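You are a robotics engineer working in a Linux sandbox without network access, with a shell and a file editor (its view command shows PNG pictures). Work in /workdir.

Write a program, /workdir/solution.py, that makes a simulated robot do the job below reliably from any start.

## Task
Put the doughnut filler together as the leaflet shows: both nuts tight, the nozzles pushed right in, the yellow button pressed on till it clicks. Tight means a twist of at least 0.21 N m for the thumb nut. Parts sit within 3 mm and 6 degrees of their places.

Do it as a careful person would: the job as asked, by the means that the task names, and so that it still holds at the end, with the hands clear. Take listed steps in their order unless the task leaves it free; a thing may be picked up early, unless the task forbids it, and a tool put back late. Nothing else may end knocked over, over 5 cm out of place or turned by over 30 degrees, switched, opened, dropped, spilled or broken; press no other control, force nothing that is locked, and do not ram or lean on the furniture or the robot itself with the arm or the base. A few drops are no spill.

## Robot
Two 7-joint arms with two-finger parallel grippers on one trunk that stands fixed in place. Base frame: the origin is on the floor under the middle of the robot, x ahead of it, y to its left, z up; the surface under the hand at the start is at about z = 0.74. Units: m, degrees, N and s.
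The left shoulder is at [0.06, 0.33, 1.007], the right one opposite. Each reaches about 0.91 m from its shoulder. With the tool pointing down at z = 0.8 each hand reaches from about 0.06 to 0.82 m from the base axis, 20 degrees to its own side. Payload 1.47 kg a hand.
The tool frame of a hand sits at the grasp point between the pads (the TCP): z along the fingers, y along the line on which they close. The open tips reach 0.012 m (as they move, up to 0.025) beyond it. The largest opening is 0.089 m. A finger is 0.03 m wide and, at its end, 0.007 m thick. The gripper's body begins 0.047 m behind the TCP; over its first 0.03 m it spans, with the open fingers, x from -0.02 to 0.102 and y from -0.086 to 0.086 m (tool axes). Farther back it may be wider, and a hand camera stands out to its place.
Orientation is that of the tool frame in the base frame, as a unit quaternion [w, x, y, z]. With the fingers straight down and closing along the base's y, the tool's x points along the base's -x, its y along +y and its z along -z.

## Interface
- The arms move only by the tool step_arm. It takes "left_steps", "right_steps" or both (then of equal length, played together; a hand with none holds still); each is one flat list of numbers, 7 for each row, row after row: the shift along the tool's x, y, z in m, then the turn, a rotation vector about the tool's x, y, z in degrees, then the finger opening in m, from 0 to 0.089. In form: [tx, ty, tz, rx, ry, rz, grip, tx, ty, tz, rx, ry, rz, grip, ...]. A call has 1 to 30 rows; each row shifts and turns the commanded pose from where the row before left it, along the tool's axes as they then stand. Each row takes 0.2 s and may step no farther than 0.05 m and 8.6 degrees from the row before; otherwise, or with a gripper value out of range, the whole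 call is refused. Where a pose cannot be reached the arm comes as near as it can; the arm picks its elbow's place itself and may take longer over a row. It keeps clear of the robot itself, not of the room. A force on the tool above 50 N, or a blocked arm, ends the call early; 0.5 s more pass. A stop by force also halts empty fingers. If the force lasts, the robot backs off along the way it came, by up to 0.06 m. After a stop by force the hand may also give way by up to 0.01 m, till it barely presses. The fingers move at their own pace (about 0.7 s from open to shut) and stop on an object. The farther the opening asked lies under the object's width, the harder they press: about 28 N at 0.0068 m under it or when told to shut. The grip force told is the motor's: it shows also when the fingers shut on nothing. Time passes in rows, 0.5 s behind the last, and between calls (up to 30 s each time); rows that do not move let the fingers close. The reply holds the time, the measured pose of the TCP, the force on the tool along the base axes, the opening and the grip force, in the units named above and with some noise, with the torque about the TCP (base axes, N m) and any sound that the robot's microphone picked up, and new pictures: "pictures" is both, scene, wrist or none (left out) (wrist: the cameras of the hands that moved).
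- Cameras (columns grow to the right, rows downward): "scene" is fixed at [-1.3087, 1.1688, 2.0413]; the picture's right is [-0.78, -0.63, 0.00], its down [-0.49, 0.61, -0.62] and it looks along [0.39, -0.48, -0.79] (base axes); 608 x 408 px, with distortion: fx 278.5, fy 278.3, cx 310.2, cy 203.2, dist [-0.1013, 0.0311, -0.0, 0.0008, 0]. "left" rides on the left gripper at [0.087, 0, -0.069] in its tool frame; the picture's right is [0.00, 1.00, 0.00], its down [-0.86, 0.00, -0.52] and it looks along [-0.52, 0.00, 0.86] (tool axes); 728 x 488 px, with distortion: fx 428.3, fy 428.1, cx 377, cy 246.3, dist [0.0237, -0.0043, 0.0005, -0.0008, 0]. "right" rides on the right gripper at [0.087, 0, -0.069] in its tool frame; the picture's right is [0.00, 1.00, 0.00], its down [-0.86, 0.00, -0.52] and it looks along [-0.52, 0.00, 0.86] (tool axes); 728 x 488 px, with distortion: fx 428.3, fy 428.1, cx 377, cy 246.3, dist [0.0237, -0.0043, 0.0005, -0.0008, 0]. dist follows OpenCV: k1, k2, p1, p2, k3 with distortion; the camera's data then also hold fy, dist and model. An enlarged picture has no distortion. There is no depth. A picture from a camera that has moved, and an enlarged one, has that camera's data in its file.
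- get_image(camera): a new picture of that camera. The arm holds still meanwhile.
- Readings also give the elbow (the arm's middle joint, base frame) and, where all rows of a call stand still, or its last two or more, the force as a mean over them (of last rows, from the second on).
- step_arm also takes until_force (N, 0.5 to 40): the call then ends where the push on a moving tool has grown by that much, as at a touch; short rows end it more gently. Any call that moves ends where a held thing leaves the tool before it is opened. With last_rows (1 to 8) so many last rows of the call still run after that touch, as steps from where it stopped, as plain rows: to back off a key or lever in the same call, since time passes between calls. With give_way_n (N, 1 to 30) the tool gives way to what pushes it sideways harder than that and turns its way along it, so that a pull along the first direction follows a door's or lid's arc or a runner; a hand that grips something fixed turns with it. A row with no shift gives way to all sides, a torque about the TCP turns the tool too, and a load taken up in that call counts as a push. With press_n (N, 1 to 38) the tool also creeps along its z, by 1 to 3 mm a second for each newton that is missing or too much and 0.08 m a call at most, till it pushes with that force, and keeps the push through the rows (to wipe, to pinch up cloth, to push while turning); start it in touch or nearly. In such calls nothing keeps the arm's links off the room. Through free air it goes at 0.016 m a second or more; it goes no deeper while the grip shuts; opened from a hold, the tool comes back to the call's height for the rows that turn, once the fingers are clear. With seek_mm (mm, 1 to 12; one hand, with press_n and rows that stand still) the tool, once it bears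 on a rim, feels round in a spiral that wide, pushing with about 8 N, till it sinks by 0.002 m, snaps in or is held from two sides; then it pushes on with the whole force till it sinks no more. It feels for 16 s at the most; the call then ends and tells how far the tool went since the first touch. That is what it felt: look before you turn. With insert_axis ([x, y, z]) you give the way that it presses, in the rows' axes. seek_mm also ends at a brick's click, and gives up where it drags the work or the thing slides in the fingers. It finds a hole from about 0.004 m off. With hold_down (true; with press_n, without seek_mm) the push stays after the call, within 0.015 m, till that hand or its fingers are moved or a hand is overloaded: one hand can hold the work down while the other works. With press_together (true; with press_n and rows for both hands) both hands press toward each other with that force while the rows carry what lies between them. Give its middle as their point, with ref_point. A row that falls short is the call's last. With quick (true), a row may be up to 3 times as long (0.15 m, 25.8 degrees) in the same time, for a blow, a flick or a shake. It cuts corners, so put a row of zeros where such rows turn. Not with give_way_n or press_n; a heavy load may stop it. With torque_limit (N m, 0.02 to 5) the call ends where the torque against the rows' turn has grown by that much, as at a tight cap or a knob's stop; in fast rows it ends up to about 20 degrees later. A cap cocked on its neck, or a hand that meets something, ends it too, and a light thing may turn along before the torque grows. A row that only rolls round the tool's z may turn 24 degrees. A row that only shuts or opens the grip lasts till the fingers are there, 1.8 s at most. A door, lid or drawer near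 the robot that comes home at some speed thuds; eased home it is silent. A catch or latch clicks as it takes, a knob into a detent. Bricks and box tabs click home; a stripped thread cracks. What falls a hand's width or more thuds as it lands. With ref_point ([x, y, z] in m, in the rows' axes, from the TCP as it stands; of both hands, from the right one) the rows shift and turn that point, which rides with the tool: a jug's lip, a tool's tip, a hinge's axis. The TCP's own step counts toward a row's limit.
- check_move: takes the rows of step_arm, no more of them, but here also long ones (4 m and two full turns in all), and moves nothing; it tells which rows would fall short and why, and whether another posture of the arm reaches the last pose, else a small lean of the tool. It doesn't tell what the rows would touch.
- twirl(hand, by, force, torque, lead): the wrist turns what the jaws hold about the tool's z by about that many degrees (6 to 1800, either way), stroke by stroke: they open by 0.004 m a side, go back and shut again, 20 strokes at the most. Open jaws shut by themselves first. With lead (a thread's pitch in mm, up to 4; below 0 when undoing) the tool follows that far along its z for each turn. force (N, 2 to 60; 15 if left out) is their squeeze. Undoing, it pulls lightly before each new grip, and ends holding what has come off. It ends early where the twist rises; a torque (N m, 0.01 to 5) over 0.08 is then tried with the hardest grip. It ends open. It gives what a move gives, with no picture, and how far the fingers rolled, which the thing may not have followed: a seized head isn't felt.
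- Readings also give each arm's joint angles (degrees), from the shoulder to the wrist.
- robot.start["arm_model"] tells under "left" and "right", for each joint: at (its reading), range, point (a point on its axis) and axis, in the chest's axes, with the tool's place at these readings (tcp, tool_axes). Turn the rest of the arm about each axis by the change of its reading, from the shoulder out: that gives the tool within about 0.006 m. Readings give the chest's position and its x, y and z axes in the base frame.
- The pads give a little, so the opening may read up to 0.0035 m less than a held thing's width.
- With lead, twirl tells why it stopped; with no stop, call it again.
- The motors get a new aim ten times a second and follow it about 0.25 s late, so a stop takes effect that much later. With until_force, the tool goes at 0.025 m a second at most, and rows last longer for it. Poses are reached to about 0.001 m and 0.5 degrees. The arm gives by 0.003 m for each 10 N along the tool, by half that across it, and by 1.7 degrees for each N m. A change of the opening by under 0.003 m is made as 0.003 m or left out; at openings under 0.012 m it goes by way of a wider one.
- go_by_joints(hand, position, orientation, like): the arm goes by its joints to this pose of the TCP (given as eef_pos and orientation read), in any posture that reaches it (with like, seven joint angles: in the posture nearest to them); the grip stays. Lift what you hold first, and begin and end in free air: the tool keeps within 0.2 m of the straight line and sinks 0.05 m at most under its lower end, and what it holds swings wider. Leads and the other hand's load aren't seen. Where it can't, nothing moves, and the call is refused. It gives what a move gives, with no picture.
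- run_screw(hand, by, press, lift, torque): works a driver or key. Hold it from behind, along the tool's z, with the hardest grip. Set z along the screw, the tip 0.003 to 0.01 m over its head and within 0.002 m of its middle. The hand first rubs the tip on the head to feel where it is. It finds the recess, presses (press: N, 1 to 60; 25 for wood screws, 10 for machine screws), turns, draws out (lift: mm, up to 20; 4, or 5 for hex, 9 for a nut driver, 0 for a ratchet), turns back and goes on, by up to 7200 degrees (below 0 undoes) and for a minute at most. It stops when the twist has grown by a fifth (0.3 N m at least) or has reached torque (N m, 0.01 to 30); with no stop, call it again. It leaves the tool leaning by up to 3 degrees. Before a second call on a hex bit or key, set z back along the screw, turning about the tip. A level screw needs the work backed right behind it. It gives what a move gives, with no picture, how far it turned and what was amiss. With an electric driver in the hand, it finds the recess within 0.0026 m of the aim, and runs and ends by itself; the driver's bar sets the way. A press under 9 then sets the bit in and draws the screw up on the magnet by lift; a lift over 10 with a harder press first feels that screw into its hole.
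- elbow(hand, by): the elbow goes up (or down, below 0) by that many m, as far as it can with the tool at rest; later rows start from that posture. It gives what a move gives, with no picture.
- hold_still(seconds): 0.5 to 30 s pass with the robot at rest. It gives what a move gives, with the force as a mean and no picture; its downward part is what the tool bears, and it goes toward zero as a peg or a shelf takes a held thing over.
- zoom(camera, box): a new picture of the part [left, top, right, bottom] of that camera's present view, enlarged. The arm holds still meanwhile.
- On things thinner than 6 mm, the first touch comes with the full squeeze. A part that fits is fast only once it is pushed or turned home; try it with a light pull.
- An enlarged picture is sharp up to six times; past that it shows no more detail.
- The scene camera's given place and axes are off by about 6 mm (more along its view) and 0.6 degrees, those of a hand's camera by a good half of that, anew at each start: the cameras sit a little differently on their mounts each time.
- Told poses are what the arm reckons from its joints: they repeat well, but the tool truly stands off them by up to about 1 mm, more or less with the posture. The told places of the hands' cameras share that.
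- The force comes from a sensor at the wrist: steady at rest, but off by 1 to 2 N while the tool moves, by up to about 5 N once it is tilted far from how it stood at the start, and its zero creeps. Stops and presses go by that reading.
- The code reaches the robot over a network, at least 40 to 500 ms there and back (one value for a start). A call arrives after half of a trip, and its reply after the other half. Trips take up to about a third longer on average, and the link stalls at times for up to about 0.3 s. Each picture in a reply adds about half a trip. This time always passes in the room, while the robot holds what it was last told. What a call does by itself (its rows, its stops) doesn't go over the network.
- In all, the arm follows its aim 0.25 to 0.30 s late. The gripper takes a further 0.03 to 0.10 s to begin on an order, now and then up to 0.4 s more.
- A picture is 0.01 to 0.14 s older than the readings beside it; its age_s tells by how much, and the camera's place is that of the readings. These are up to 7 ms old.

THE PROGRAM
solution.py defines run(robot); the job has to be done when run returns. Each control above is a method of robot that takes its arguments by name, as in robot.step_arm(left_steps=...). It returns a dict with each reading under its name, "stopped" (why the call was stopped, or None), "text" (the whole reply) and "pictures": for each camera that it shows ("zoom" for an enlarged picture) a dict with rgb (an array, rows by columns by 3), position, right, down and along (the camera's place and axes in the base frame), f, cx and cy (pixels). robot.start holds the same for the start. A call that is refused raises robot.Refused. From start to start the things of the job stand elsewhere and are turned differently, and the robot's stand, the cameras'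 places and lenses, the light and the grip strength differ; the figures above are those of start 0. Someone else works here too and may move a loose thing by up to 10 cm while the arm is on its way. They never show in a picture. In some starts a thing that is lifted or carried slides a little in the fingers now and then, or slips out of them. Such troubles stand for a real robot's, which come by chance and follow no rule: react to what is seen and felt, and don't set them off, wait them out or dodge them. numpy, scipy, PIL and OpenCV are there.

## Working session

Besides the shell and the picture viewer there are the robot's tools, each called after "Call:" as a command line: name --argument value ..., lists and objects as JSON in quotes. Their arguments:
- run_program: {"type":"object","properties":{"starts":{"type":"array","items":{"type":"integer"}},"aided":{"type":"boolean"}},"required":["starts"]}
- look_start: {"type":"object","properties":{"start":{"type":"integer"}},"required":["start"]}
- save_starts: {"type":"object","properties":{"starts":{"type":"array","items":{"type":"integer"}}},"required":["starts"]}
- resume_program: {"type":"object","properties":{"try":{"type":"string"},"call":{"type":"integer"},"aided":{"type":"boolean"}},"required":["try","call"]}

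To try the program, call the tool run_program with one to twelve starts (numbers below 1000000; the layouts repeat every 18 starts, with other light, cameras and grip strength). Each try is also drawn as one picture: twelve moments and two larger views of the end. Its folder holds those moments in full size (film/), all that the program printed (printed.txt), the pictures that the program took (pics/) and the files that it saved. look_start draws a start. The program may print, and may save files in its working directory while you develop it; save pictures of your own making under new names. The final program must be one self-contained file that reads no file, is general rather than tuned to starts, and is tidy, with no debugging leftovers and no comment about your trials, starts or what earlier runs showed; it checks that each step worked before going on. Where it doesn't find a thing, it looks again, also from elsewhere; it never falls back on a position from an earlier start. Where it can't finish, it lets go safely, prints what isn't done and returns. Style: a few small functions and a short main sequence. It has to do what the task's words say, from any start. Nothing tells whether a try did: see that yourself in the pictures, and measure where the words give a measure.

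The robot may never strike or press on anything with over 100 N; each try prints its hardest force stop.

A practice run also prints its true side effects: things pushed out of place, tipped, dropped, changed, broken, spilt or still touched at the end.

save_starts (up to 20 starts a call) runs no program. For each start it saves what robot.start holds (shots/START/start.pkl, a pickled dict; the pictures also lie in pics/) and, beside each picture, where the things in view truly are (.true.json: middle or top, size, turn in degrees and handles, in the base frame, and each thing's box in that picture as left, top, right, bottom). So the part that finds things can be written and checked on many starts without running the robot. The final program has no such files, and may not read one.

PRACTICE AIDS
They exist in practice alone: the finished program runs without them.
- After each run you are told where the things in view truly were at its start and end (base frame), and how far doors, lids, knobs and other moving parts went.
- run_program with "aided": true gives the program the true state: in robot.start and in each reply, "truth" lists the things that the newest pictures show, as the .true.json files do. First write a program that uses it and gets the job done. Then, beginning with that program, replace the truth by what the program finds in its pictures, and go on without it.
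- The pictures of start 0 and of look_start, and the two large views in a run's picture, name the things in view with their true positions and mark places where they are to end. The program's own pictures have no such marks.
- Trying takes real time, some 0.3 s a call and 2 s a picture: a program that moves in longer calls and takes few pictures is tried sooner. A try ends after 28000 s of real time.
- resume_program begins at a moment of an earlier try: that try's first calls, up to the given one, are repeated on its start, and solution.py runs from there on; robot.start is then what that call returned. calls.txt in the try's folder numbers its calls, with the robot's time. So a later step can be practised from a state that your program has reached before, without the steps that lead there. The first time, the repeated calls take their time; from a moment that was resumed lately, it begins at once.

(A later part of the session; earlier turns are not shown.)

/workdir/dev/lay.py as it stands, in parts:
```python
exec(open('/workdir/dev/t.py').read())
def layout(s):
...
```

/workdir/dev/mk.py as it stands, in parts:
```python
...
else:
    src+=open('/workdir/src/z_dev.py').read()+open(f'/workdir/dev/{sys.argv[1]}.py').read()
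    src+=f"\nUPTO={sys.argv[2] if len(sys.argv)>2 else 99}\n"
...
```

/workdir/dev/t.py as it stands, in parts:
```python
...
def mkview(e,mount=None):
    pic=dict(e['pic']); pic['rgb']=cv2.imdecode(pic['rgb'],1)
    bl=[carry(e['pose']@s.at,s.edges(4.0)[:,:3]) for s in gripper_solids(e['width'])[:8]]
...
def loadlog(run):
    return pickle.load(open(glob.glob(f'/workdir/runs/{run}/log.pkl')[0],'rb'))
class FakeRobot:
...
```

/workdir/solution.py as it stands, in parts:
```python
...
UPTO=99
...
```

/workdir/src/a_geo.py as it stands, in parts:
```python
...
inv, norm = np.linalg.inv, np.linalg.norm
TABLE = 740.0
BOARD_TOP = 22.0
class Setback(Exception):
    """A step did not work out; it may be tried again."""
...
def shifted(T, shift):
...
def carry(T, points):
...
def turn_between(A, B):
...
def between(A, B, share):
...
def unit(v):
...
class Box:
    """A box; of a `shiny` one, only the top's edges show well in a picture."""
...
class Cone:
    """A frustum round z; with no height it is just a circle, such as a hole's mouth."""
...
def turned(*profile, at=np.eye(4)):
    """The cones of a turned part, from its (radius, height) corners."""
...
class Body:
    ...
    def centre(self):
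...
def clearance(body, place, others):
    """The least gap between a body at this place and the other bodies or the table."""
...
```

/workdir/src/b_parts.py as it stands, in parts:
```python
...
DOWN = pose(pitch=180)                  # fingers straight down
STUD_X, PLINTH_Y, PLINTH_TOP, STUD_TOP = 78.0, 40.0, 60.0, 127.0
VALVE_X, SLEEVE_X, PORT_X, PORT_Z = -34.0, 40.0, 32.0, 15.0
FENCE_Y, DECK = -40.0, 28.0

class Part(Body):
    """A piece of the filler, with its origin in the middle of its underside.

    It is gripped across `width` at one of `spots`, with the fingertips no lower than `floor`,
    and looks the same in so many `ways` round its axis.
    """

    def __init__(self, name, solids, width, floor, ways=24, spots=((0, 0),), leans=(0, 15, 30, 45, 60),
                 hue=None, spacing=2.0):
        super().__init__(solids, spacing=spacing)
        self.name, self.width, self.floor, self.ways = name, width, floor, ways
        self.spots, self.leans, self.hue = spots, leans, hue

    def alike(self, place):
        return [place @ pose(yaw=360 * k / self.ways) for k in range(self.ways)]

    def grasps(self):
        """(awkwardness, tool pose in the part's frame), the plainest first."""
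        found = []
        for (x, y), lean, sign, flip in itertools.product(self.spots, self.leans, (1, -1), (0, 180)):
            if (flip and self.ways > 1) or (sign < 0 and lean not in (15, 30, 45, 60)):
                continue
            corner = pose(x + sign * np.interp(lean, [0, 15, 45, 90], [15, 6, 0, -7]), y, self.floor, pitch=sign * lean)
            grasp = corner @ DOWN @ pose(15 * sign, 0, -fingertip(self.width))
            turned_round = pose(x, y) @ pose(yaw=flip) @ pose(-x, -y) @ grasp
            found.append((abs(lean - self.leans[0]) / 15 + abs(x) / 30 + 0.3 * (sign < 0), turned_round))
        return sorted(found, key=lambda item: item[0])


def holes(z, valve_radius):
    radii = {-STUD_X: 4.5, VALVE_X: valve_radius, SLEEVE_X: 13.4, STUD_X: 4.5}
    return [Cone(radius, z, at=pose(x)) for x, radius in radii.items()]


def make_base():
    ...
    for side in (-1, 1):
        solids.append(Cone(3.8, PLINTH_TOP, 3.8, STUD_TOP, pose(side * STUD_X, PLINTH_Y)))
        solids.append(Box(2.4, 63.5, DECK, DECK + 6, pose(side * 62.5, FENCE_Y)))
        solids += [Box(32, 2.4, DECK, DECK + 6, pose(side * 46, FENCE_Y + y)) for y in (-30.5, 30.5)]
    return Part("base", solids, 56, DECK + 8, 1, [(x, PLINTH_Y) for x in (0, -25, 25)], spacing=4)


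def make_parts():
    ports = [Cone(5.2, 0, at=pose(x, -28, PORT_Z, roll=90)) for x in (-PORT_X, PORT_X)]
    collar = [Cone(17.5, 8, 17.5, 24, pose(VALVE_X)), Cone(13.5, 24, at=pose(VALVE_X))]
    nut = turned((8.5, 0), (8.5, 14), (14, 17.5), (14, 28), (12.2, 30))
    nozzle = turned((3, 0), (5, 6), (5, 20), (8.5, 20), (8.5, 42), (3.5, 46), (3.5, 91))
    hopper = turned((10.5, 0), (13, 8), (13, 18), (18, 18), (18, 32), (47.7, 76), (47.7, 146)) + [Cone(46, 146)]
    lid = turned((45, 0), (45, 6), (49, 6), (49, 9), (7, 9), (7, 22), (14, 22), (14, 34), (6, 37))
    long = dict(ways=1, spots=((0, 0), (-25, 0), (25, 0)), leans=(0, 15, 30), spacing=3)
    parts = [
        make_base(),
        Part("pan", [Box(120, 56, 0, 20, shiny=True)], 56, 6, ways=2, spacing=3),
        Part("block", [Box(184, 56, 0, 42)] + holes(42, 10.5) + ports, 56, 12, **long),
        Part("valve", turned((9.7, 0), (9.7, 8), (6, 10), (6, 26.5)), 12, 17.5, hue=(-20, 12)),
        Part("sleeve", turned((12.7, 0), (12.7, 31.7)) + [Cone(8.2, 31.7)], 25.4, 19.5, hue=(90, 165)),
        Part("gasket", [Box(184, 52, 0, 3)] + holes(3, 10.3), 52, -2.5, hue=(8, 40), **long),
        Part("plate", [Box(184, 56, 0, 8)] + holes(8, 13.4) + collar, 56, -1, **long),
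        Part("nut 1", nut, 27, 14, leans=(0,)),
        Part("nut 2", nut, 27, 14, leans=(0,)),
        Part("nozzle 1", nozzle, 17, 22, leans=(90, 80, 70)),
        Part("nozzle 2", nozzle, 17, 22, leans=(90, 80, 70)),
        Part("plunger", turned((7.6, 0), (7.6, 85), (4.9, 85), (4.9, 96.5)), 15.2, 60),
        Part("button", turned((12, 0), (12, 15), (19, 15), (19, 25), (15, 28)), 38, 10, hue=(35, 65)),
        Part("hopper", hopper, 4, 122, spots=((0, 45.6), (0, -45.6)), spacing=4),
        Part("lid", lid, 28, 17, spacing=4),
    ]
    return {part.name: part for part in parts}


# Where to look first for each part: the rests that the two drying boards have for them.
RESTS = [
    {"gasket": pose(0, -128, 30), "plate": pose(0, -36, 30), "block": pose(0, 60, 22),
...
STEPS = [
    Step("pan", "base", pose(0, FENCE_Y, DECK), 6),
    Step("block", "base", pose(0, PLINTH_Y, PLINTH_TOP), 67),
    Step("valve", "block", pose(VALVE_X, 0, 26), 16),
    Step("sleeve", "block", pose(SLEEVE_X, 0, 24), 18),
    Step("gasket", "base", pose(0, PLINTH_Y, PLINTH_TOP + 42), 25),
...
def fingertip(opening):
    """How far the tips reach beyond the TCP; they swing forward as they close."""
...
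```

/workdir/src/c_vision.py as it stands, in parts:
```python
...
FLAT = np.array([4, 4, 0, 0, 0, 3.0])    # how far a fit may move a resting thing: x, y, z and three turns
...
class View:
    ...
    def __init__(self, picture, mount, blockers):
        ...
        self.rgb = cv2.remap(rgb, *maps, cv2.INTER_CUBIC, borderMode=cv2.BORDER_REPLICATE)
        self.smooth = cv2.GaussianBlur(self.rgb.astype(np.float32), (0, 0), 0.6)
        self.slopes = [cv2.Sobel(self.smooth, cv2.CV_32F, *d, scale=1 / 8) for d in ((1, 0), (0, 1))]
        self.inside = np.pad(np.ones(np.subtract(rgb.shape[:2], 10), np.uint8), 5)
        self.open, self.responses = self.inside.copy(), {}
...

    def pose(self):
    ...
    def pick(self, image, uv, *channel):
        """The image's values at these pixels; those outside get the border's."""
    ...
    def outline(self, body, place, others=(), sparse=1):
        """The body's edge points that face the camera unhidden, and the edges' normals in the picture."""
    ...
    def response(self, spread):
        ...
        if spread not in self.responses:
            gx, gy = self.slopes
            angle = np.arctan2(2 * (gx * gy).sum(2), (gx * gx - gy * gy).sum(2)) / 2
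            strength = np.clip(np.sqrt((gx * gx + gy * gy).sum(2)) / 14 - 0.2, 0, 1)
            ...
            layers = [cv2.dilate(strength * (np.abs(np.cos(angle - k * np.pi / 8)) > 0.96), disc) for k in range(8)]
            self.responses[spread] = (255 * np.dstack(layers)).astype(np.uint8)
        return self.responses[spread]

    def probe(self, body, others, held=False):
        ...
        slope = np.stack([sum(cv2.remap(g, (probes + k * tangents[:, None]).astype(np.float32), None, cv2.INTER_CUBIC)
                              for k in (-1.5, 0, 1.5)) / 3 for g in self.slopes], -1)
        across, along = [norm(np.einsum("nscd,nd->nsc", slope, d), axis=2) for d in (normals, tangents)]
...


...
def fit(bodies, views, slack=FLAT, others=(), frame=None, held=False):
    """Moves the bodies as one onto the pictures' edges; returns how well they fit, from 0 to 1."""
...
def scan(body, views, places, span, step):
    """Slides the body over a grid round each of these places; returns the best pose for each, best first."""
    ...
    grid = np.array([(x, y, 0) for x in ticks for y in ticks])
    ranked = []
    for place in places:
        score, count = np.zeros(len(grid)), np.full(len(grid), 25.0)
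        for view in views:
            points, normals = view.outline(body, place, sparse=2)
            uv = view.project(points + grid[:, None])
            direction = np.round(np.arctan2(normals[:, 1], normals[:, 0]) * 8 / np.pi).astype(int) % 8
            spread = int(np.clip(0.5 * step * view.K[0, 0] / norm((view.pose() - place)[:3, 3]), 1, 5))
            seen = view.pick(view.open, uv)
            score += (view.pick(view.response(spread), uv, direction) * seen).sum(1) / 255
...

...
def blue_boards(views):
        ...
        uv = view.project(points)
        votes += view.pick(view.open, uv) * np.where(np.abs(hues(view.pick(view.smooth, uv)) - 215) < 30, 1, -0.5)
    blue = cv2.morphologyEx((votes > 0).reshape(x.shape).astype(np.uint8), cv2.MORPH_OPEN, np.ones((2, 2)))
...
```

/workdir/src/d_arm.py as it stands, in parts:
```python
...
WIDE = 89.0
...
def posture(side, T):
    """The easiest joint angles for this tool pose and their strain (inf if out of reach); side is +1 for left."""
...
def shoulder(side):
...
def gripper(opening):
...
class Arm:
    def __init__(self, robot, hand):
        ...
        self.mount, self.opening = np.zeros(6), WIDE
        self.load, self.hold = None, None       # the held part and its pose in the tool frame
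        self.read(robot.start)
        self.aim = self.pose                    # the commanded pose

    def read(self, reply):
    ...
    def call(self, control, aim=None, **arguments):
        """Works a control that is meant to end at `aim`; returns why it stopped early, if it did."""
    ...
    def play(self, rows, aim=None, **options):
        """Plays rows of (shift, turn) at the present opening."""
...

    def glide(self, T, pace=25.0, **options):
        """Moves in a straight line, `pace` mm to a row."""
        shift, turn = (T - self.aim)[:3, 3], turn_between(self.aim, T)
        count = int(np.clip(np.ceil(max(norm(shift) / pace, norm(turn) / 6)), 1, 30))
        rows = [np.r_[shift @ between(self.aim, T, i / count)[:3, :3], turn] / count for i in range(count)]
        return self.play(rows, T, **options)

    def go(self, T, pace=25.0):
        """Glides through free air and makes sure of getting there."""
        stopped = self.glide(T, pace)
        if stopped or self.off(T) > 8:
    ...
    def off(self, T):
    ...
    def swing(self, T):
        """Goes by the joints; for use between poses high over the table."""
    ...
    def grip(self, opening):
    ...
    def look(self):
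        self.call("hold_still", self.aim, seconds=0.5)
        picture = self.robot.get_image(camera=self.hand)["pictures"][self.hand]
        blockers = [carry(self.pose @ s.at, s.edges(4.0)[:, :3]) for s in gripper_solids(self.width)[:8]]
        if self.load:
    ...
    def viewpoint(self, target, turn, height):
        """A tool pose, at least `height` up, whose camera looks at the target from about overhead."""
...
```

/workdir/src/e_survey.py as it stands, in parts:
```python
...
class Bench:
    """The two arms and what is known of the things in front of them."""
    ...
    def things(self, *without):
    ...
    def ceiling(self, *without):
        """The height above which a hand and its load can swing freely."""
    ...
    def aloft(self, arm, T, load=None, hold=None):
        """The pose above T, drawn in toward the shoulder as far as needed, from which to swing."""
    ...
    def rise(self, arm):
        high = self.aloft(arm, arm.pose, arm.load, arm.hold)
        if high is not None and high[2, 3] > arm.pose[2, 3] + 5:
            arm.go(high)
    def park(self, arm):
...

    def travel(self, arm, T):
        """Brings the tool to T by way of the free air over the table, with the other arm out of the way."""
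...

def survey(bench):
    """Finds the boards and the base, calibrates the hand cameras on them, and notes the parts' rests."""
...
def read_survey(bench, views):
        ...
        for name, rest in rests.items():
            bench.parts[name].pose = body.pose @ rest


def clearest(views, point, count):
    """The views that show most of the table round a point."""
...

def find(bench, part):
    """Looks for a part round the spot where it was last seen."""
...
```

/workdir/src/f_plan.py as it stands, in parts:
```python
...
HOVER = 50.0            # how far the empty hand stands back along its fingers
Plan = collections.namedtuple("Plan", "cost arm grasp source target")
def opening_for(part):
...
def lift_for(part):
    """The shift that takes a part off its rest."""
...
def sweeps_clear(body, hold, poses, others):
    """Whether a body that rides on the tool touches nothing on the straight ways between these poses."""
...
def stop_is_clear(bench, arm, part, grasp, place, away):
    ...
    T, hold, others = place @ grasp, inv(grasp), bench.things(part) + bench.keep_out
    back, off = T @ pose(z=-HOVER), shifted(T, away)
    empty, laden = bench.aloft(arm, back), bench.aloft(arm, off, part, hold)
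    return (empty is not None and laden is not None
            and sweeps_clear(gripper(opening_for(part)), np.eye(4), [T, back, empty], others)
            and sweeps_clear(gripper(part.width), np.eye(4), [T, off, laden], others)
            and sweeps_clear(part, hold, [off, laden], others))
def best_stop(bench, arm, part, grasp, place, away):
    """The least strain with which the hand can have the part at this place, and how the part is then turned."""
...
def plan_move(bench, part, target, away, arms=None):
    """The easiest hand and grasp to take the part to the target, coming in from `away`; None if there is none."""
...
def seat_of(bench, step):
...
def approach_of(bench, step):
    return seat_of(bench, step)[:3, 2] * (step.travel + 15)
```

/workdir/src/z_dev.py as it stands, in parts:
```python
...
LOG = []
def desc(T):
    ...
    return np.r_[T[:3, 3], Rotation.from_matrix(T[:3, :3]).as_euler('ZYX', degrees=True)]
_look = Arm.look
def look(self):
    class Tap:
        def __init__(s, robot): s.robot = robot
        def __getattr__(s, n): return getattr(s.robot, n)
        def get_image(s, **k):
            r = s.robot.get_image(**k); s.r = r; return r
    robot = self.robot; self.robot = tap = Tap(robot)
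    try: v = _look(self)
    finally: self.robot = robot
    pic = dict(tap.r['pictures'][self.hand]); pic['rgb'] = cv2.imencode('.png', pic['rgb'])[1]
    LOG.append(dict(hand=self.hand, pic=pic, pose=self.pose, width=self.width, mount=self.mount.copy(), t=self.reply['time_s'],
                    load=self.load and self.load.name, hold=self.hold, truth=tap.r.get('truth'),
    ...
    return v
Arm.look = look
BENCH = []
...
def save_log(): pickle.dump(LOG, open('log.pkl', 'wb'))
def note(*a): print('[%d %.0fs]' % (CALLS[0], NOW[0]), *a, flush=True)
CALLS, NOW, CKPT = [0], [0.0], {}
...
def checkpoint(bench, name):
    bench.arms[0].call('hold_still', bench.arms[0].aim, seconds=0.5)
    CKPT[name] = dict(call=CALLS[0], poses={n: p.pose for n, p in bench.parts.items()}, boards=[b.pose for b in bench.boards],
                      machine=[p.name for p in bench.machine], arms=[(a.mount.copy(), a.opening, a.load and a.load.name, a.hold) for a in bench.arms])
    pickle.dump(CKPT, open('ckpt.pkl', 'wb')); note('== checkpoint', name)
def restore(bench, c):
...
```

View /workdir/dev/a.png

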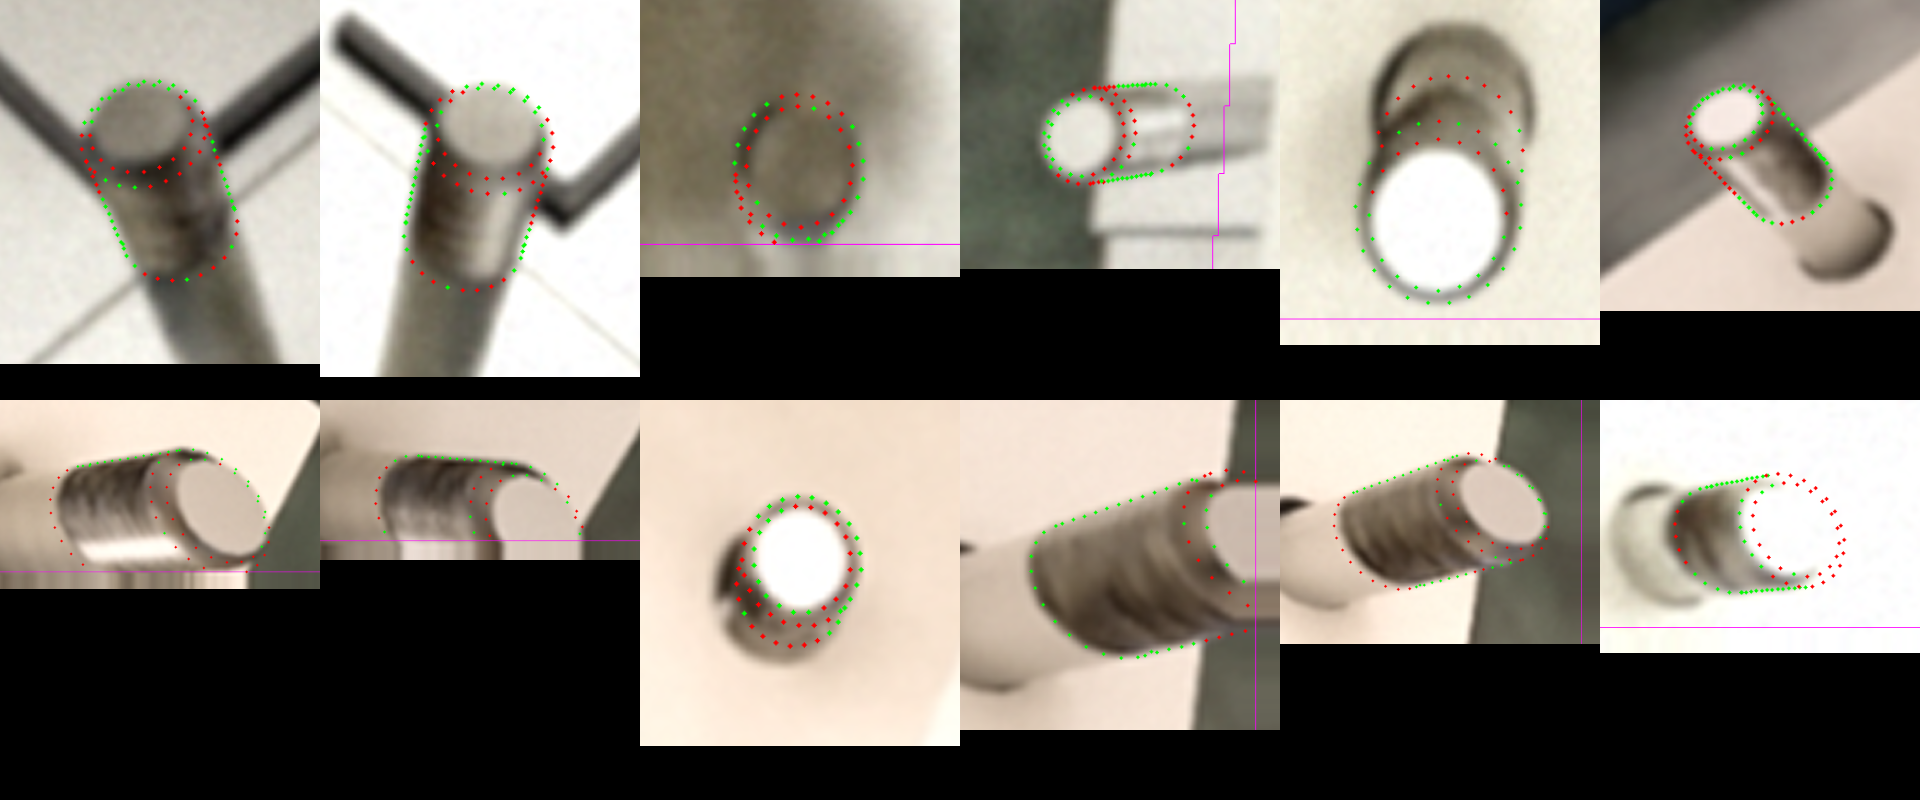

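```bash
cd /workdir && cat > dev/ed.py <<'EOF'
def sub(f,a,b):
    f='/workdir/src/'+f if '/' not in f else f
    s=open(f).read(); assert s.count(a)==1,(f,a,s.count(a)); open(f,'w').write(s.replace(a,b))
def cut(f,a,b,new):
    f='/workdir/src/'+f
    s=open(f).read(); i=s.index(a); j=s.index(b,i) if b else len(s); open(f,'w').write(s[:i]+new+s[j:])
EOF
python3 - <<'EOF'
exec(open('/workdir/dev/ed.py').read())
# ---- parts
cut('b_parts.py','class Part(Body):','def holes','''class Part(Body):
    """A piece of the filler, with its origin in the middle of its underside.

    It is gripped across `width` at one of `spots`, with the fingertips no lower than `floor` and
    at most `beyond` past the spot. It looks the same in so many `ways` round its axis, and it can
    rest at these `tilts`.
    """

    def __init__(self, name, solids, width, floor, ways=24, spots=((0, 0),), leans=(0, 15, 30, 45, 60), rolls=(0,),
                 beyond=30, tilts=(0, 90, 180), spacing=1.5):
        super().__init__(solids, spacing=spacing)
        self.name, self.width, self.floor, self.ways, self.tilts = name, width, floor, ways, tilts
        self.spots, self.leans, self.rolls, self.beyond = spots, leans, rolls, beyond

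    def alike(self, place):
        return [place @ pose(yaw=360 * k / self.ways) for k in range(self.ways)]

    def grasps(self):
        """(awkwardness, tool pose in the part's frame), the plainest first."""
        found = []
        for (x, y), lean, roll, sign, flip in itertools.product(self.spots, self.leans, self.rolls, (1, -1), (0, 180)):
            if (flip and self.ways > 1) or (sign < 0 and not 0 < lean <= 60):
                continue
            inset = max(np.interp(lean, [0, 15, 45, 90], [15, 6, 0, -7]), 30 * np.cos(np.radians(lean)) - self.beyond)
            corner = pose(x, y, self.floor, flip) @ pose(sign * inset, pitch=sign * lean, roll=roll)
            grasp = corner @ DOWN @ pose(15 * sign, 0, -fingertip(self.width))
            found.append(((abs(lean - self.leans[0]) + abs(roll)) / 15 + abs(x) / 30 + 0.3 * (sign < 0), grasp))
        return sorted(found, key=lambda item: item[0])


''')
sub('b_parts.py','''        solids.append(Cone(3.8, PLINTH_TOP, 3.8, STUD_TOP, pose(side * STUD_X, PLINTH_Y)))
''','''        solids += turned((3.9, PLINTH_TOP), (3.9, STUD_TOP - 1.2), (2.9, STUD_TOP), at=pose(side * STUD_X, PLINTH_Y))
''')
sub('b_parts.py','''    return Part("base", solids, 56, DECK + 8, 1, [(x, PLINTH_Y) for x in (0, -25, 25)], spacing=4)''',
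'''    return Part("base", solids, 56, DECK + 14, 1, [(0, PLINTH_Y)], (0, 15, 30), (0, 12, -12), tilts=(0,), spacing=4)''')
cut('b_parts.py','def make_parts','# Where to look','''def make_parts():
    ports = [Cone(5.2, 0, at=pose(x, -28, PORT_Z, roll=90)) for x in (-PORT_X, PORT_X)]
    collar = [Cone(18.3, 8, 18.3, 23.6, pose(VALVE_X)), Cone(13.4, 23.6, at=pose(VALVE_X))]
    nut = turned((8.5, 0), (8.5, 14), (14, 17.5), (14, 28), (12.2, 30))
    nozzle = turned((3, 0), (5, 6), (5, 20), (8.5, 20), (8.5, 42), (3.5, 46), (3.5, 91))
    hopper = turned((10.5, 0), (13, 8), (13, 18), (18, 18), (18, 32), (47.7, 76), (47.7, 146)) + [Cone(46, 146)]
    lid = turned((45, 0), (45, 6), (49, 6), (49, 9), (7, 9), (7, 22), (14, 22), (14, 34), (6, 37))
    long = dict(ways=1, spots=((0, 0), (-25, 0), (25, 0)), leans=(0, 15, 30), tilts=(0,), spacing=3)
    lying = dict(leans=(90, 80, 70, 60, 45), beyond=14, tilts=(90,))
    parts = [
        make_base(),
        Part("pan", [Box(120, 56, 0, 20, shiny=True)], 56, 8, ways=2, tilts=(0,), spacing=3),
        Part("block", [Box(184, 56, 0, 42)] + holes(42, 10.4) + ports, 56, 12, **long),
        Part("valve", turned((8, 0), (9.7, 2.3), (9.7, 8), (5.9, 10.1), (5.9, 26)), 12, 17.5),
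        Part("sleeve", turned((12.6, 0), (12.6, 31.6)) + [Cone(8.2, 31.6)], 25, 18),
        Part("gasket", [Box(184, 52, 0, 3)] + holes(3, 10.3), 52, -2.5, **long),
        Part("plate", [Box(184, 56, 0, 8)] + holes(8, 13.4) + collar, 56, -1, **long),
        Part("nut 1", nut, 27, 19, leans=(0,)),
        Part("nut 2", nut, 27, 19, leans=(0,)),
        Part("nozzle 1", nozzle, 17, 23, **lying),
        Part("nozzle 2", nozzle, 17, 23, **lying),
        Part("plunger", turned((7.6, 0), (7.6, 85), (4.9, 85), (4.9, 96.5)), 15.2, 60),
        Part("button", turned((12, 0), (12, 15), (19, 15), (19, 25), (15, 28)), 38, 10, spacing=2),
        Part("hopper", hopper, 4, 122, spots=((0, 45.6), (0, -45.6)), tilts=(0, 64, 90), spacing=4),
        Part("lid", lid, 28, 17, tilts=(0,), spacing=3),
    ]
    return {part.name: part for part in parts}


''')
sub('b_parts.py','pose(SLEEVE_X, 0, 24), 18)','pose(SLEEVE_X, 0, 26), 16)')
# ---- vision: less memory
sub('c_vision.py','''        self.smooth = cv2.GaussianBlur(self.rgb.astype(np.float32), (0, 0), 0.6)
        self.slopes = [cv2.Sobel(self.smooth, cv2.CV_32F, *d, scale=1 / 8) for d in ((1, 0), (0, 1))]
''','''        smooth = cv2.GaussianBlur(self.rgb.astype(np.float32), (0, 0), 0.6)
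        self.slopes = [(2 * cv2.Sobel(smooth, cv2.CV_32F, *d)).astype(np.int16) for d in ((1, 0), (0, 1))]
''')
sub('c_vision.py','gx, gy = self.slopes\n','gx, gy = np.float32(self.slopes) / 16\n')
sub('c_vision.py','for k in (-1.5, 0, 1.5)) / 3 for g','for k in (-1.5, 0, 1.5)) / 48 for g')
sub('c_vision.py','''            self.responses[spread] = (255 * np.dstack(layers)).astype(np.uint8)''','''            self.responses = {spread: (255 * np.dstack(layers)).astype(np.uint8)}''')
sub('c_vision.py','view.pick(view.smooth, uv)','view.pick(cv2.blur(view.rgb, (3, 3)), uv)')
sub('c_vision.py','''    ranked = []
    for place in places:
''','''    spreads = [int(np.clip(step * view.K[0, 0] / 2 / norm((view.pose() - places[0])[:3, 3]), 1, 5)) for view in views]
    ranked = []
    for place in places:
''')
sub('c_vision.py','''        for view in views:
            points, normals = view.outline(body, place, sparse=2)''','''        for view, spread in zip(views, spreads):
            points, normals = view.outline(body, place, sparse=2)''')
sub('c_vision.py','''            spread = int(np.clip(0.5 * step * view.K[0, 0] / norm((view.pose() - place)[:3, 3]), 1, 5))
''','')
# ---- arm
sub('d_arm.py','''        self.call("hold_still", self.aim, seconds=0.5)
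        picture = self.robot.get_image(camera=self.hand)["pictures"][self.hand]
''','''        self.play(np.zeros((1, 6)), self.aim, pictures="wrist")
        picture = self.reply["pictures"][self.hand]
''')
sub('d_arm.py','def go(self, T, pace=25.0):','def go(self, T, pace=35.0):')
sub('d_arm.py','''def glide(self, T, pace=25.0, **options):
        """Moves in a straight line, `pace` mm to a row."""
        shift, turn = (T - self.aim)[:3, 3], turn_between(self.aim, T)
        count = int(np.clip(np.ceil(max(norm(shift) / pace, norm(turn) / 6)), 1, 30))
        rows = [np.r_[shift @ between(self.aim, T, i / count)[:3, :3], turn] / count for i in range(count)]
        return self.play(rows, T, **options)
''','''def follow(self, poses, **options):
        rows = [np.r_[(B - A)[:3, 3] @ A[:3, :3], turn_between(A, B)] for A, B in zip([self.aim, *poses], poses)]
        return self.play(rows, poses[-1], **options)

    def path(self, T, pace):
        """Poses on the straight way to T, `pace` mm apart."""
        rows = max(norm((T - self.aim)[:3, 3]) / pace, norm(turn_between(self.aim, T)) / 6)
        return [between(self.aim, T, share) for share in np.linspace(0, 1, int(np.clip(rows + 2, 2, 31)))[1:]]

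    def feel(self, T, pace, force):
        """Moves toward T till something pushes back with this force."""
        return self.follow(self.path(T, pace), until_force=force)
''')
sub('d_arm.py','stopped = self.glide(T, pace)','stopped = self.follow(self.path(T, pace))')
sub('d_arm.py','''        self.load, self.hold = None, None       # the held part and its pose in the tool frame
''','''        self.load, self.hold = None, None       # the held part and its pose in the tool frame
        self.seen = None                        # that pose as the camera alone makes it out
''')
# ---- bench
sub('e_survey.py','''        high = self.aloft(arm, arm.pose, arm.load, arm.hold)
        if high is not None and high[2, 3] > arm.pose[2, 3] + 5:''','''        high = self.aloft(arm, arm.aim, arm.load, arm.hold)
        if high is not None and high[2, 3] > arm.aim[2, 3] + 5:''')
cut('e_survey.py','    def travel(','def survey','''    def swing_over(self, arm, T):
        """Brings the tool high over T by way of the free air, with the other arm out of the way."""
        self.park(self.arms[arm is self.arms[0]])
        self.rise(arm)
        high = self.aloft(arm, T, arm.load, arm.hold)
        if high is None:
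            raise Setback(f"the {arm.hand} hand cannot get over that place")
        if arm.off(high) > 3:
            arm.swing(high)

    def travel(self, arm, T):
        self.swing_over(arm, T)
        arm.go(T)

    def look_at(self, arm, target, turns, height=1050):
        """Pictures of a spot with the hand turned these ways; ways out of reach are left out."""
        views = []
        for turn in turns:
            T = arm.viewpoint(np.array(target, float), turn * arm.side, max(height, self.ceiling() + 30))
            if T is not None:
                self.swing_over(arm, T)
                views.append(arm.look())
        return views


''')
sub('e_survey.py','''            bench.parts[name].pose = body.pose @ rest
''','''            bench.parts[name].pose = body.pose @ rest
    leaflet = laden[0].pose @ pose(20, 200, roll=-25)
    bench.keep_out.append(Body([Box(600, 10, 0, 310)], leaflet))
''')
cut('e_survey.py','def find(',None,'''def lies(part, spot, tilt):
    """The poses in which a part can rest at a spot with this tilt, on the table or on a board."""
    turns = [0] if part.ways > 2 and tilt % 180 == 0 else range(0, 360, 6 if part.radius > 60 else 15)
    points = carry(pose(pitch=tilt), part.hull)
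    rest = shifted(pose(pitch=tilt), -np.r_[carry(pose(pitch=tilt), part.middle)[:2], points[:, 2].min()])
    return [pose(*spot[:2], TABLE + height, turn) @ rest for height in (0, BOARD_TOP) for turn in turns]


def pick_out(bench, part, views, spot):
    """Searches the pictures for a part round a spot; says whether it was found."""
    last, others = part.pose, bench.things(part, *(bench.machine if part in bench.machine else ()))
    for tilt in part.tilts:
        found = [(0, last)]
        for score, part.pose in scan(part, views, lies(part, spot, tilt), 150, 5)[:6]:
            quality = fit([part], views, FLAT + [0, 0, 2, 0, 0, 3], others)
            note("  find", part.name, [v.index for v in views], "tilt", tilt, "%.2f %.2f" % (score, quality), desc(part.pose), "%.1f" % clearance(part, part.pose, others))  #DEV
            if clearance(part, part.pose, others) > -4:
                found.append((quality, part.pose))
        quality, part.pose = max(found, key=lambda item: item[0])
        if quality > 0.45:
            return True
    part.pose = last
    return False


def find(bench, part):
    """Looks for a part round the spot where it was last, and then all over the table."""
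    last = part.pose
    spots = [part.centre()] + [carry(board.pose, np.array([x, 0, 0])) for board in bench.boards for x in (-100, 100)]
    for spot in spots + [bench.parts["base"].centre()]:
        spot[2] = TABLE + BOARD_TOP
        arm = min(bench.arms, key=lambda arm: norm(shoulder(arm.side) - spot))
        if not arm.load:
            arm.grip(WIDE)
        views = bench.look_at(arm, spot, (-60, 60))
        if views and pick_out(bench, part, views, spot):
            for rider in bench.machine[1:] if part is bench.machine[0] else ():
                rider.pose = part.pose @ inv(last) @ rider.pose
            return
    raise Setback(f"the {part.name} was not found")
''')
sub('f_plan.py','''(step.travel + 15)''','''(step.travel + 20)''')
EOF
cat > src/g_task.py <<'EOF'


# ---------------------------------------------------------------- handling

SIDEWAYS = np.array([0, 1.5, 0, 0, 0, 1.0])     # how closing fingers shift a part, in the tool frame
SLIDING = np.array([3, 0.3, 3, 0.3, 4, 0.3])    # how it can slide between them
CLOSE = np.array([4, 4, 0.7, 0, 0, 3.0])


def sight(bench, part, plan):
    """Hovers over a part and looks; returns the tool pose for gripping it, or None if it is not there."""
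    arm, grasp = plan.arm, inv(part.pose) @ plan.source @ plan.grasp
    arm.opening = opening_for(part)
    bench.travel(arm, part.pose @ grasp @ pose(z=-HOVER))
    expected, standing = part.pose, part.ways > 2 and part.pose[2, 2] > 0.99
    view = arm.look()
    quality = fit([part], [view], FLAT * [1, 1, 1, 1, 1, not standing], bench.things())
    note("pick", part.name, arm.hand, "view", view.index, "q %.2f" % quality, "moved", desc(inv(expected) @ part.pose))  #DEV
    if quality > 0.3:
        return part.pose @ grasp
    part.pose = expected
    return None


def grip_at(arm, part, T):
    arm.go(T @ pose(z=-30))
    if arm.feel(T, 5, 8) or arm.off(T) > 3:
        note("  met", arm.reply["stopped"], desc(inv(T) @ arm.pose))  #DEV
        raise Setback(f"the fingers met something on the way to the {part.name}")
    arm.grip(part.width - 8)
    note("  gripped", arm.width, arm.reply[arm.hand + "_grasp_force"], "force", arm.force, "off", desc(inv(T) @ arm.pose))  #DEV
    if not max(0.8, part.width - 4.5) < arm.width < part.width + 6:
        raise Setback(f"the {part.name} is not between the fingers")


def pick_up(bench, part, plan, T):
    arm = plan.arm
    grip_at(arm, part, T)
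    arm.load, arm.hold = part, inv(arm.pose) @ part.pose
    view = arm.look()
    before = arm.hold  #DEV
    fit([part], [view], SIDEWAYS, frame=arm.pose, held=True)
    arm.hold = inv(arm.pose) @ part.pose
    quality = fit([part], [view], SLIDING / 2, frame=arm.pose, held=True)
    arm.seen = inv(arm.pose) @ part.pose
    note("  held view", view.index, "q %.2f" % quality, "side", desc(arm.hold @ inv(before)), "seen", desc(arm.seen @ inv(arm.hold)))  #DEV
    arm.go(shifted(arm.aim, lift_for(part)), 10)
    note("  lifted", arm.width, "force", arm.force)  #DEV


def check_hold(arm, view):
    """Allows for the held part having slid in the fingers."""
    part = arm.load
    part.pose = arm.pose @ arm.seen
    unmoved = fit([part], [view], np.full(6, 0.02), frame=arm.pose, held=True)
    quality = fit([part], [view], SLIDING, frame=arm.pose, held=True)
    note("  hold view", view.index, "q %.2f %.2f" % (unmoved, quality), "slid", desc(inv(arm.pose) @ part.pose @ inv(arm.seen)))  #DEV
    if quality > unmoved + 0.15:
        seen = inv(arm.pose) @ part.pose
        arm.hold, arm.seen = seen @ inv(arm.seen) @ arm.hold, seen
    part.pose = arm.pose @ arm.hold


def line_up(bench, arm, step, way):
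    """Looks at the seat and the held part; returns the tool pose that puts the one on the other."""
    def over():
        return shifted(seat_of(bench, step) @ way @ inv(arm.hold), approach_of(bench, step))

    turns = [over() @ pose(yaw=turn) for turn in ((90, -90, 60, -60) if arm.load.radius > 45 else (0,))]
    bench.swing_over(arm, min(turns, key=lambda T: posture(arm.side, T)[1]))
    views = [arm.look()]
    before = seat_of(bench, step)  #DEV
    quality = fit(bench.machine, views, FLAT)
    note("  aloft view", views[0].index, "q %.2f" % quality, "moved", desc(inv(before) @ seat_of(bench, step)))  #DEV
    if quality < 0.25:
        find(bench, bench.machine[0])
        raise Setback("the base has been moved")
    bench.travel(arm, over())
    views.append(arm.look())
    quality = fit(bench.machine, views, CLOSE)
    note("  machine view", views[1].index, "q %.2f" % quality, "moved", desc(inv(before) @ seat_of(bench, step)))  #DEV
    quality = fit([bench.parts[step.host]], views, np.array([0.7, 0.7, 0, 0, 0, 0.3]), bench.machine)
    note("  host q %.2f" % quality, "moved", desc(inv(before) @ seat_of(bench, step)))  #DEV
    check_hold(arm, views[-1])
    return seat_of(bench, step) @ way @ inv(arm.hold)


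def short_of(arm, home, axis):
    return (arm.pose - home)[:3, 3] @ axis


def wobble_down(arm, home, axis, travel):
    """Lowers a long part, which a hard push would tip in the fingers, in small circles."""
    for _ in range(8):
        start = short_of(arm, home, axis)
        sideways = (arm.aim - home)[:3, 3] - (arm.aim - home)[:3, 3] @ axis * axis
        depths = [start]
        while depths[-1] > -1.5 and len(depths) < 31:
            depths.append(depths[-1] - (3 if 17 < depths[-1] < travel - 7 else 0.9))
        circle = 0.8 * np.c_[np.cos(np.arange(30) * 1.1), np.sin(np.arange(30) * 1.1), np.zeros(30)]
        poses = [shifted(home, sideways + offset + depth * axis) for offset, depth in zip(circle, depths[1:])]
        stopped = arm.follow(poses, until_force=9)
        note("  wobbled", bool(stopped), "short %.1f" % short_of(arm, home, axis), "force", arm.force, arm.reply[arm.hand + "_moment"], "off", desc(inv(home) @ arm.pose))  #DEV
        if short_of(arm, home, axis) < 1.5:
            return


def seek(arm, axis, force):
    arm.play(np.zeros((2, 6)), press_n=force, seek_mm=4, insert_axis=(-axis @ arm.pose[:3, :3]).tolist())
    note("  sought", [line for line in arm.reply["text"].splitlines() if "first touch" in line], arm.reply["stopped"])  #DEV


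def insert(arm, step, home, axis):
    arm.go(shifted(home, axis * (step.travel + 3)), 10)
    if arm.load.ways <= 2:
        return wobble_down(arm, home, axis, step.travel)
    stopped = arm.feel(shifted(home, -2 * axis), 2, 6)
    note("  lowered", bool(stopped), "short %.1f" % short_of(arm, home, axis), "off", desc(inv(home) @ arm.pose))  #DEV
    if short_of(arm, home, axis) > max(2.5, step.travel - 3):
        seek(arm, axis, 10)
        note("  short %.1f" % short_of(arm, home, axis), "off", desc(inv(home) @ arm.pose))  #DEV


def screw_down(arm, home, axis):
    for _ in range(5):
        arm.call("twirl", hand=arm.hand, by=1440, force=20, torque=0.3, lead=1.25)
        note("  twirled", odd(arm), "short %.1f" % short_of(arm, home, axis), "off", desc(inv(home) @ arm.pose), arm.width)  #DEV
        if arm.reply["stopped"]:
            break


def push_home(arm, home, axis):
    for force in (12, 20, 28, 36):
        arm.feel(shifted(arm.aim, -axis * (short_of(arm, home, axis) + 3 + force / 4)), 1.5, force)
        note("  pushed", force, odd(arm), "short %.1f" % short_of(arm, home, axis), "off", desc(inv(home) @ arm.pose), arm.force)  #DEV
        if short_of(arm, home, axis) < 0.8:
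            break


def release(arm):
    part, arm.load = arm.load, None
    arm.grip(opening_for(part))
    arm.go(arm.aim @ pose(z=-HOVER), 17)


def check_seat(bench, arm, step, way):
    part = bench.parts[step.part]
    view = arm.look()
    part.pose = seat = seat_of(bench, step) @ way @ pose(z=-way[2, 3])
    fit(bench.machine, [view], FLAT / 2, [part])
    part.pose = before = seat_of(bench, step) @ way @ pose(z=-way[2, 3])
    quality = fit([part], [view], np.array([0.5, 0.5, 4, 1.5, 1.5, 0.5]), bench.machine, frame=part.pose)
    note("  placed view", view.index, "q %.2f" % quality, "machine", desc(inv(seat) @ before)[:4], "part", desc(inv(before) @ part.pose))  #DEV
    part.pose = before
    fit([part], [view], np.array([0.7, 0.7, 0, 0, 0, 0.3]), bench.machine)
    bench.machine.append(part)


def install(bench, step):
    part = bench.parts[step.part]
    for _ in range(3):
        plan = plan_move(bench, part, seat_of(bench, step), approach_of(bench, step))
        if plan is None:
            raise Setback(f"no hand can bring the {part.name} to its place")
        T = sight(bench, part, plan)
        if T is not None:
            break
        find(bench, part)
    arm, way = plan.arm, inv(seat_of(bench, step)) @ plan.target
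    pick_up(bench, part, plan, T)
    home, axis = line_up(bench, arm, step, way), seat_of(bench, step)[:3, 2]
    insert(arm, step, home, axis)
    if part.name.startswith("nut"):
        screw_down(arm, home, axis)
    elif part.name.startswith(("nozzle", "button")):
        push_home(arm, home, axis)
    elif short_of(arm, home, axis) > 2.5:
        arm.feel(shifted(arm.aim, -axis * (short_of(arm, home, axis) + 2)), 2, 10)
        note("  again short %.1f" % short_of(arm, home, axis))  #DEV
    release(arm)
    check_seat(bench, arm, step, way)


def bring_base_near(bench):
    """Slides the base toward the robot by its plinth, if it stands too far off to be worked on."""
    base = bench.machine[0]
    start, front = base.pose, -unit(sum(board.pose[:3, 1] for board in bench.boards))
    room = min((board.pose - start)[:3, 3] @ front for board in bench.boards) + 150
    for distance in np.arange(0, max(room, 1), 15):
        base.pose = shifted(start, front * (distance - 10))
        if all(plan_move(bench, bench.parts[s.part], seat_of(bench, s), approach_of(bench, s))
               for s in STEPS if s.host == "base"):
            break
    base.pose = start
    note("pull", distance, "room", room)  #DEV
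    if distance == 0:
        return
    options = [(cost + best_stop(bench, arm, base, grasp, start, [0, 0, 0])[0], arm, grasp)
               for (cost, grasp), arm in itertools.product(base.grasps(), bench.arms)]
    cost, arm, grasp = min(options, key=lambda option: option[0])
    T = sight(bench, base, Plan(cost, arm, grasp, start, None))
    grip_at(arm, base, T)
    arm.go(shifted(T, front * distance), 8)
    note("  pulled", arm.force, arm.width)  #DEV
    base.pose, arm.load = shifted(base.pose, front * distance), base
    release(arm)
    find(bench, base)
EOF
python3 - <<'EOF'
exec(open('/workdir/dev/ed.py').read())
sub('f_plan.py','''    back, off = T @ pose(z=-HOVER), shifted(T, away)
''','''    back, off = T @ pose(z=-HOVER), shifted(T, away)
    if not np.any(away):
        empty = bench.aloft(arm, back)
        return empty is not None and sweeps_clear(gripper(opening_for(part)), np.eye(4), [T, back, empty], others)
''')
cut('z_dev.py','_look = Arm.look','Arm.look = look','''_look = Arm.look
def look(self):
    v = _look(self)
    pic = dict(self.reply['pictures'][self.hand]); pic['rgb'] = None
    LOG.append(dict(hand=self.hand, pic=pic, pose=self.pose, width=self.width, mount=self.mount.copy(), t=self.reply['time_s'],
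                    load=self.load and self.load.name, hold=self.hold, seen=self.seen, truth=self.reply.get('truth'),
                    poses={n: p.pose for n, p in BENCH[0].parts.items()}, boards=[b.pose for b in BENCH[0].boards], machine=[p.name for p in BENCH[0].machine]))
    v.index = len(LOG) - 1
    return v
def odd(arm):
    return ' | '.join(l for l in arm.reply['text'].splitlines() if not l.startswith(('left_', 'right_', 'chest', 'time_s')) and 'joints allow' not in l)
''')
sub('z_dev.py',"    bench.arms[0].call('hold_still', bench.arms[0].aim, seconds=0.5)\n","")
sub('z_dev.py',"pickle.dump(CKPT, open('ckpt.pkl', 'wb')); note('== checkpoint', name)","pickle.dump(CKPT, open('ckpt.pkl', 'wb')); save_log(); note('==', name, time.strftime('%H:%M:%S'), 'cpu %.0f' % time.process_time())")
sub('/workdir/dev/t.py',"pic['rgb']=cv2.imdecode(pic['rgb'],1)","pic['rgb']=cv2.imread(e['file'])[:,:,::-1] if pic['rgb'] is None else cv2.imdecode(pic['rgb'],1)")
sub('/workdir/dev/t.py',"    return pickle.load(open(glob.glob(f'/workdir/runs/{run}/log.pkl')[0],'rb'))","""    d=glob.glob(f'/workdir/runs/{run}/')[0]; L=pickle.load(open(d+'log.pkl','rb'))
    for e,f in zip(L,sorted(glob.glob(d+'pics/*.png'),key=lambda f:int(f.split('/')[-1].split('_')[0]))): e['file']=f
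    return L""")
EOF
cat > dev/r2.py <<'EOF'
def run(robot):
    bench=Bench(Counted(robot))
    try:
        if RESUME: restore(bench,RESUME)
        else:
            survey(bench)
            for a in bench.arms: note(a.hand,a.mount)
            note('base',desc(bench.parts['base'].pose))
            checkpoint(bench,'survey')
            bring_base_near(bench)
        for step in STEPS[:UPTO]:
            if bench.parts[step.part] in bench.machine: continue
            checkpoint(bench,step.part)
            install(bench,step)
        checkpoint(bench,'end')
    except Exception as e: traceback.print_exc(); note('SETBACK',e)
    finally:
        save_log()
        for a in bench.arms:
            a.opening=a.width; a.play(np.zeros((1,6)),pictures='wrist')
EOF
python3 dev/mk.py r2 && (python3 dev/lay.py 0 1 2 3 4 5 6 7 8 > /tmp/a.txt 2>&1 & python3 dev/t2.py > /tmp/b.txt 2>&1; wait; cat /tmp/a.txt /tmp/b.txt)
```

```text
0 [ 385.  -32. -142.] pan:l0/0(0.0) bloc:l0/0(0.0) valv:r0/0(1.3) slee:r0/0(0.0) gask:r0/0(0.1) plat:l0/0(0.1) nut 1:l0/0(0.0) nut 2:r0/0(0.1) nozz1:l0/15(0.2) nozz2:l0/15(0.3) plun:r0/0(0.0) butt:r0/0(0.0) hopp:r0/0(0.0) lid:r0/0(0.2) 3
1 [ 376. -289.  179.] pan:r0/0(0.0) bloc:r0/0(0.0) valv:r0/0(0.0) slee:r0/0(0.0) gask:r0/0(0.6) plat:r0/0(0.0) nut 1:r0/0(0.0) nut 2:r0/0(0.3) nozz1:r0/0(0.0) nozz2:l0/0(0.0) plun:r0/0(0.0) butt:r0/0(0.0) hopp:r0/0(0.0) lid:r0/0(0.0) 2
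2 [ 410.  -22. -108.] pan:l0/0(0.0) bloc:l0/0(0.1) valv:l15/15(1.2) slee:r0/0(0.7) gask:r0/0(0.0) plat:l0/0(0.0) nut 1:l0/0(0.0) nut 2:l0/0(0.0) nozz1:l0/0(0.0) nozz2:l0/0(0.0) plun:r0/0(0.2) butt:l0/0(0.0) hopp:r0/0(0.0) lid:r0/0(0.0) 2
3 [ 597. -125. -179.] pan:r0/0(1.1) bloc:l15/15(1.5) valv:r0/0(0.0) slee:r0/0(0.0) gask:r0/0(0.0) plat:r0/0(0.0) nut 1:r0/0(0.0) nut 2:r0/0(0.0) nozz1:l15/15(0.2) nozz2:l0/0(0.0) plun:r0/0(0.0) butt:r0/0(0.0) hopp:r0/0(0.0) lid:r0/0(0.0) 3
4 [606. 436.  15.] pan:l0/0(0.0) bloc:l15/15(4.4) valv:l0/0(0.0) slee:l0/0(0.0) gask:l0/0(0.0) plat:l0/0(0.0) nut 1:l0/0(0.0) nut 2:l0/0(0.0) nozz1:l30/0(0.5) nozz2:NONE plun:l0/0(0.0) butt:l0/0(0.0) hopp:l0/0(0.3) lid:l0/0(0.6) 2
5 [ 695.   76. -104.] pan:l15/15(1.3) bloc:NONE valv:l30/30(2.8) slee:r15/15(1.5) gask:NONE plat:NONE nut 1:NONE nut 2:NONE nozz1:l15/15(0.7) nozz2:l30/0(0.9) plun:r30/30(2.8) butt:r30/30(2.8) hopp:r30/30(4.4) lid:r45/45(4.8) 7
6 [ 390.  -78. -175.] pan:r0/0(0.5) bloc:l0/0(0.0) valv:r0/0(0.9) slee:r0/0(0.0) gask:l0/0(0.0) plat:r0/0(0.0) nut 1:r0/0(0.0) nut 2:r0/0(0.0) nozz1:l0/0(0.0) nozz2:l0/0(0.0) plun:r0/0(0.3) butt:r15/15(1.2) hopp:r0/0(0.0) lid:r0/0(0.0) 4
7 [ 688.   62. -119.] pan:l15/15(1.3) bloc:NONE valv:r30/30(2.8) slee:r15/15(1.2) gask:NONE plat:NONE nut 1:NONE nut 2:NONE nozz1:l30/0(1.0) nozz2:l30/15(1.0) plun:r15/15(1.2) butt:r15/15(1.2) hopp:r30/30(2.9) lid:r30/30(4.4) 5
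8 [644.  91. -48.] pan:r0/0(0.0) bloc:l0/0(0.0) valv:r15/15(1.7) slee:r15/15(2.8) gask:l0/0(0.0) plat:l0/0(0.0) nut 1:NONE nut 2:NONE nozz1:l30/0(0.4) nozz2:l30/0(0.4) plun:r30/30(2.8) butt:r30/30(2.8) hopp:r30/30(2.8) lid:r30/30(2.8) 4
start 4 22.634220600128174 [array([ 2.74,  2.5 ,  1.42,  0.32, -0.19,  0.04]), array([3.25, 0.39, 0.36, 0.08, 0.14, 0.25])]
base [606.12 435.22 740.    14.64  -0.    -0.  ]
block [718.99 712.04 762.   -94.2   -0.     0.  ]
gasket [531.49 725.8  770.   -94.2   -0.     0.  ]
pan [515.66 199.48 762.   -98.96   0.     0.  ]
lid [748.93 182.95 762.   -98.96   0.     0.  ]
start 8 23.569138526916504 [array([ 0.85,  0.11, -1.  ,  0.39,  0.18,  0.2 ]), array([ 0.35, -4.13,  1.36,  0.29,  0.13,  0.03])]
base [643.54  90.32 740.   -47.68   0.    -0.  ]
block [751.22 367.97 762.   -89.92  -0.    -0.  ]
gasket [563.22 367.69 770.   -89.92  -0.    -0.  ]
pan [ 563.76 -163.13  762.    -90.03   -0.     -0.  ]
lid [ 796.77 -143.27  762.    -90.03   -0.     -0.  ]
start 1 23.15134859085083 [array([-1.87, -0.22,  4.42, -0.21,  0.16,  0.32]), array([-8.27, -1.5 ,  4.71,  0.27,  0.03,  0.27])]
base [ 375.85 -287.76  740.    179.19   -0.      0.  ]
block [497.08  -9.25 762.   -85.18   0.    -0.  ]
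gasket [309.74 -25.03 770.   -85.18   0.    -0.  ]
pan [ 327.69 -501.8   762.   -102.11   -0.      0.  ]
lid [ 559.7  -531.11  762.   -102.11   -0.      0.  ]
start 11 22.673195362091064 [array([ 0.37,  0.44, -2.56, -0.05, -0.2 ,  0.01]), array([-0.4 ,  1.21,  2.72, -0.38, -0.1 ,  0.21])]
base [400.22   1.   740.     3.17   0.     0.  ]
block [537.63 262.22 762.   -83.66  -0.     0.  ]
gasket [350.78 241.48 770.   -83.66  -0.     0.  ]
pan [ 322.83 -237.26  762.    -97.32    0.      0.  ]
lid [ 556.48 -247.11  762.    -97.32    0.      0.  ]
```

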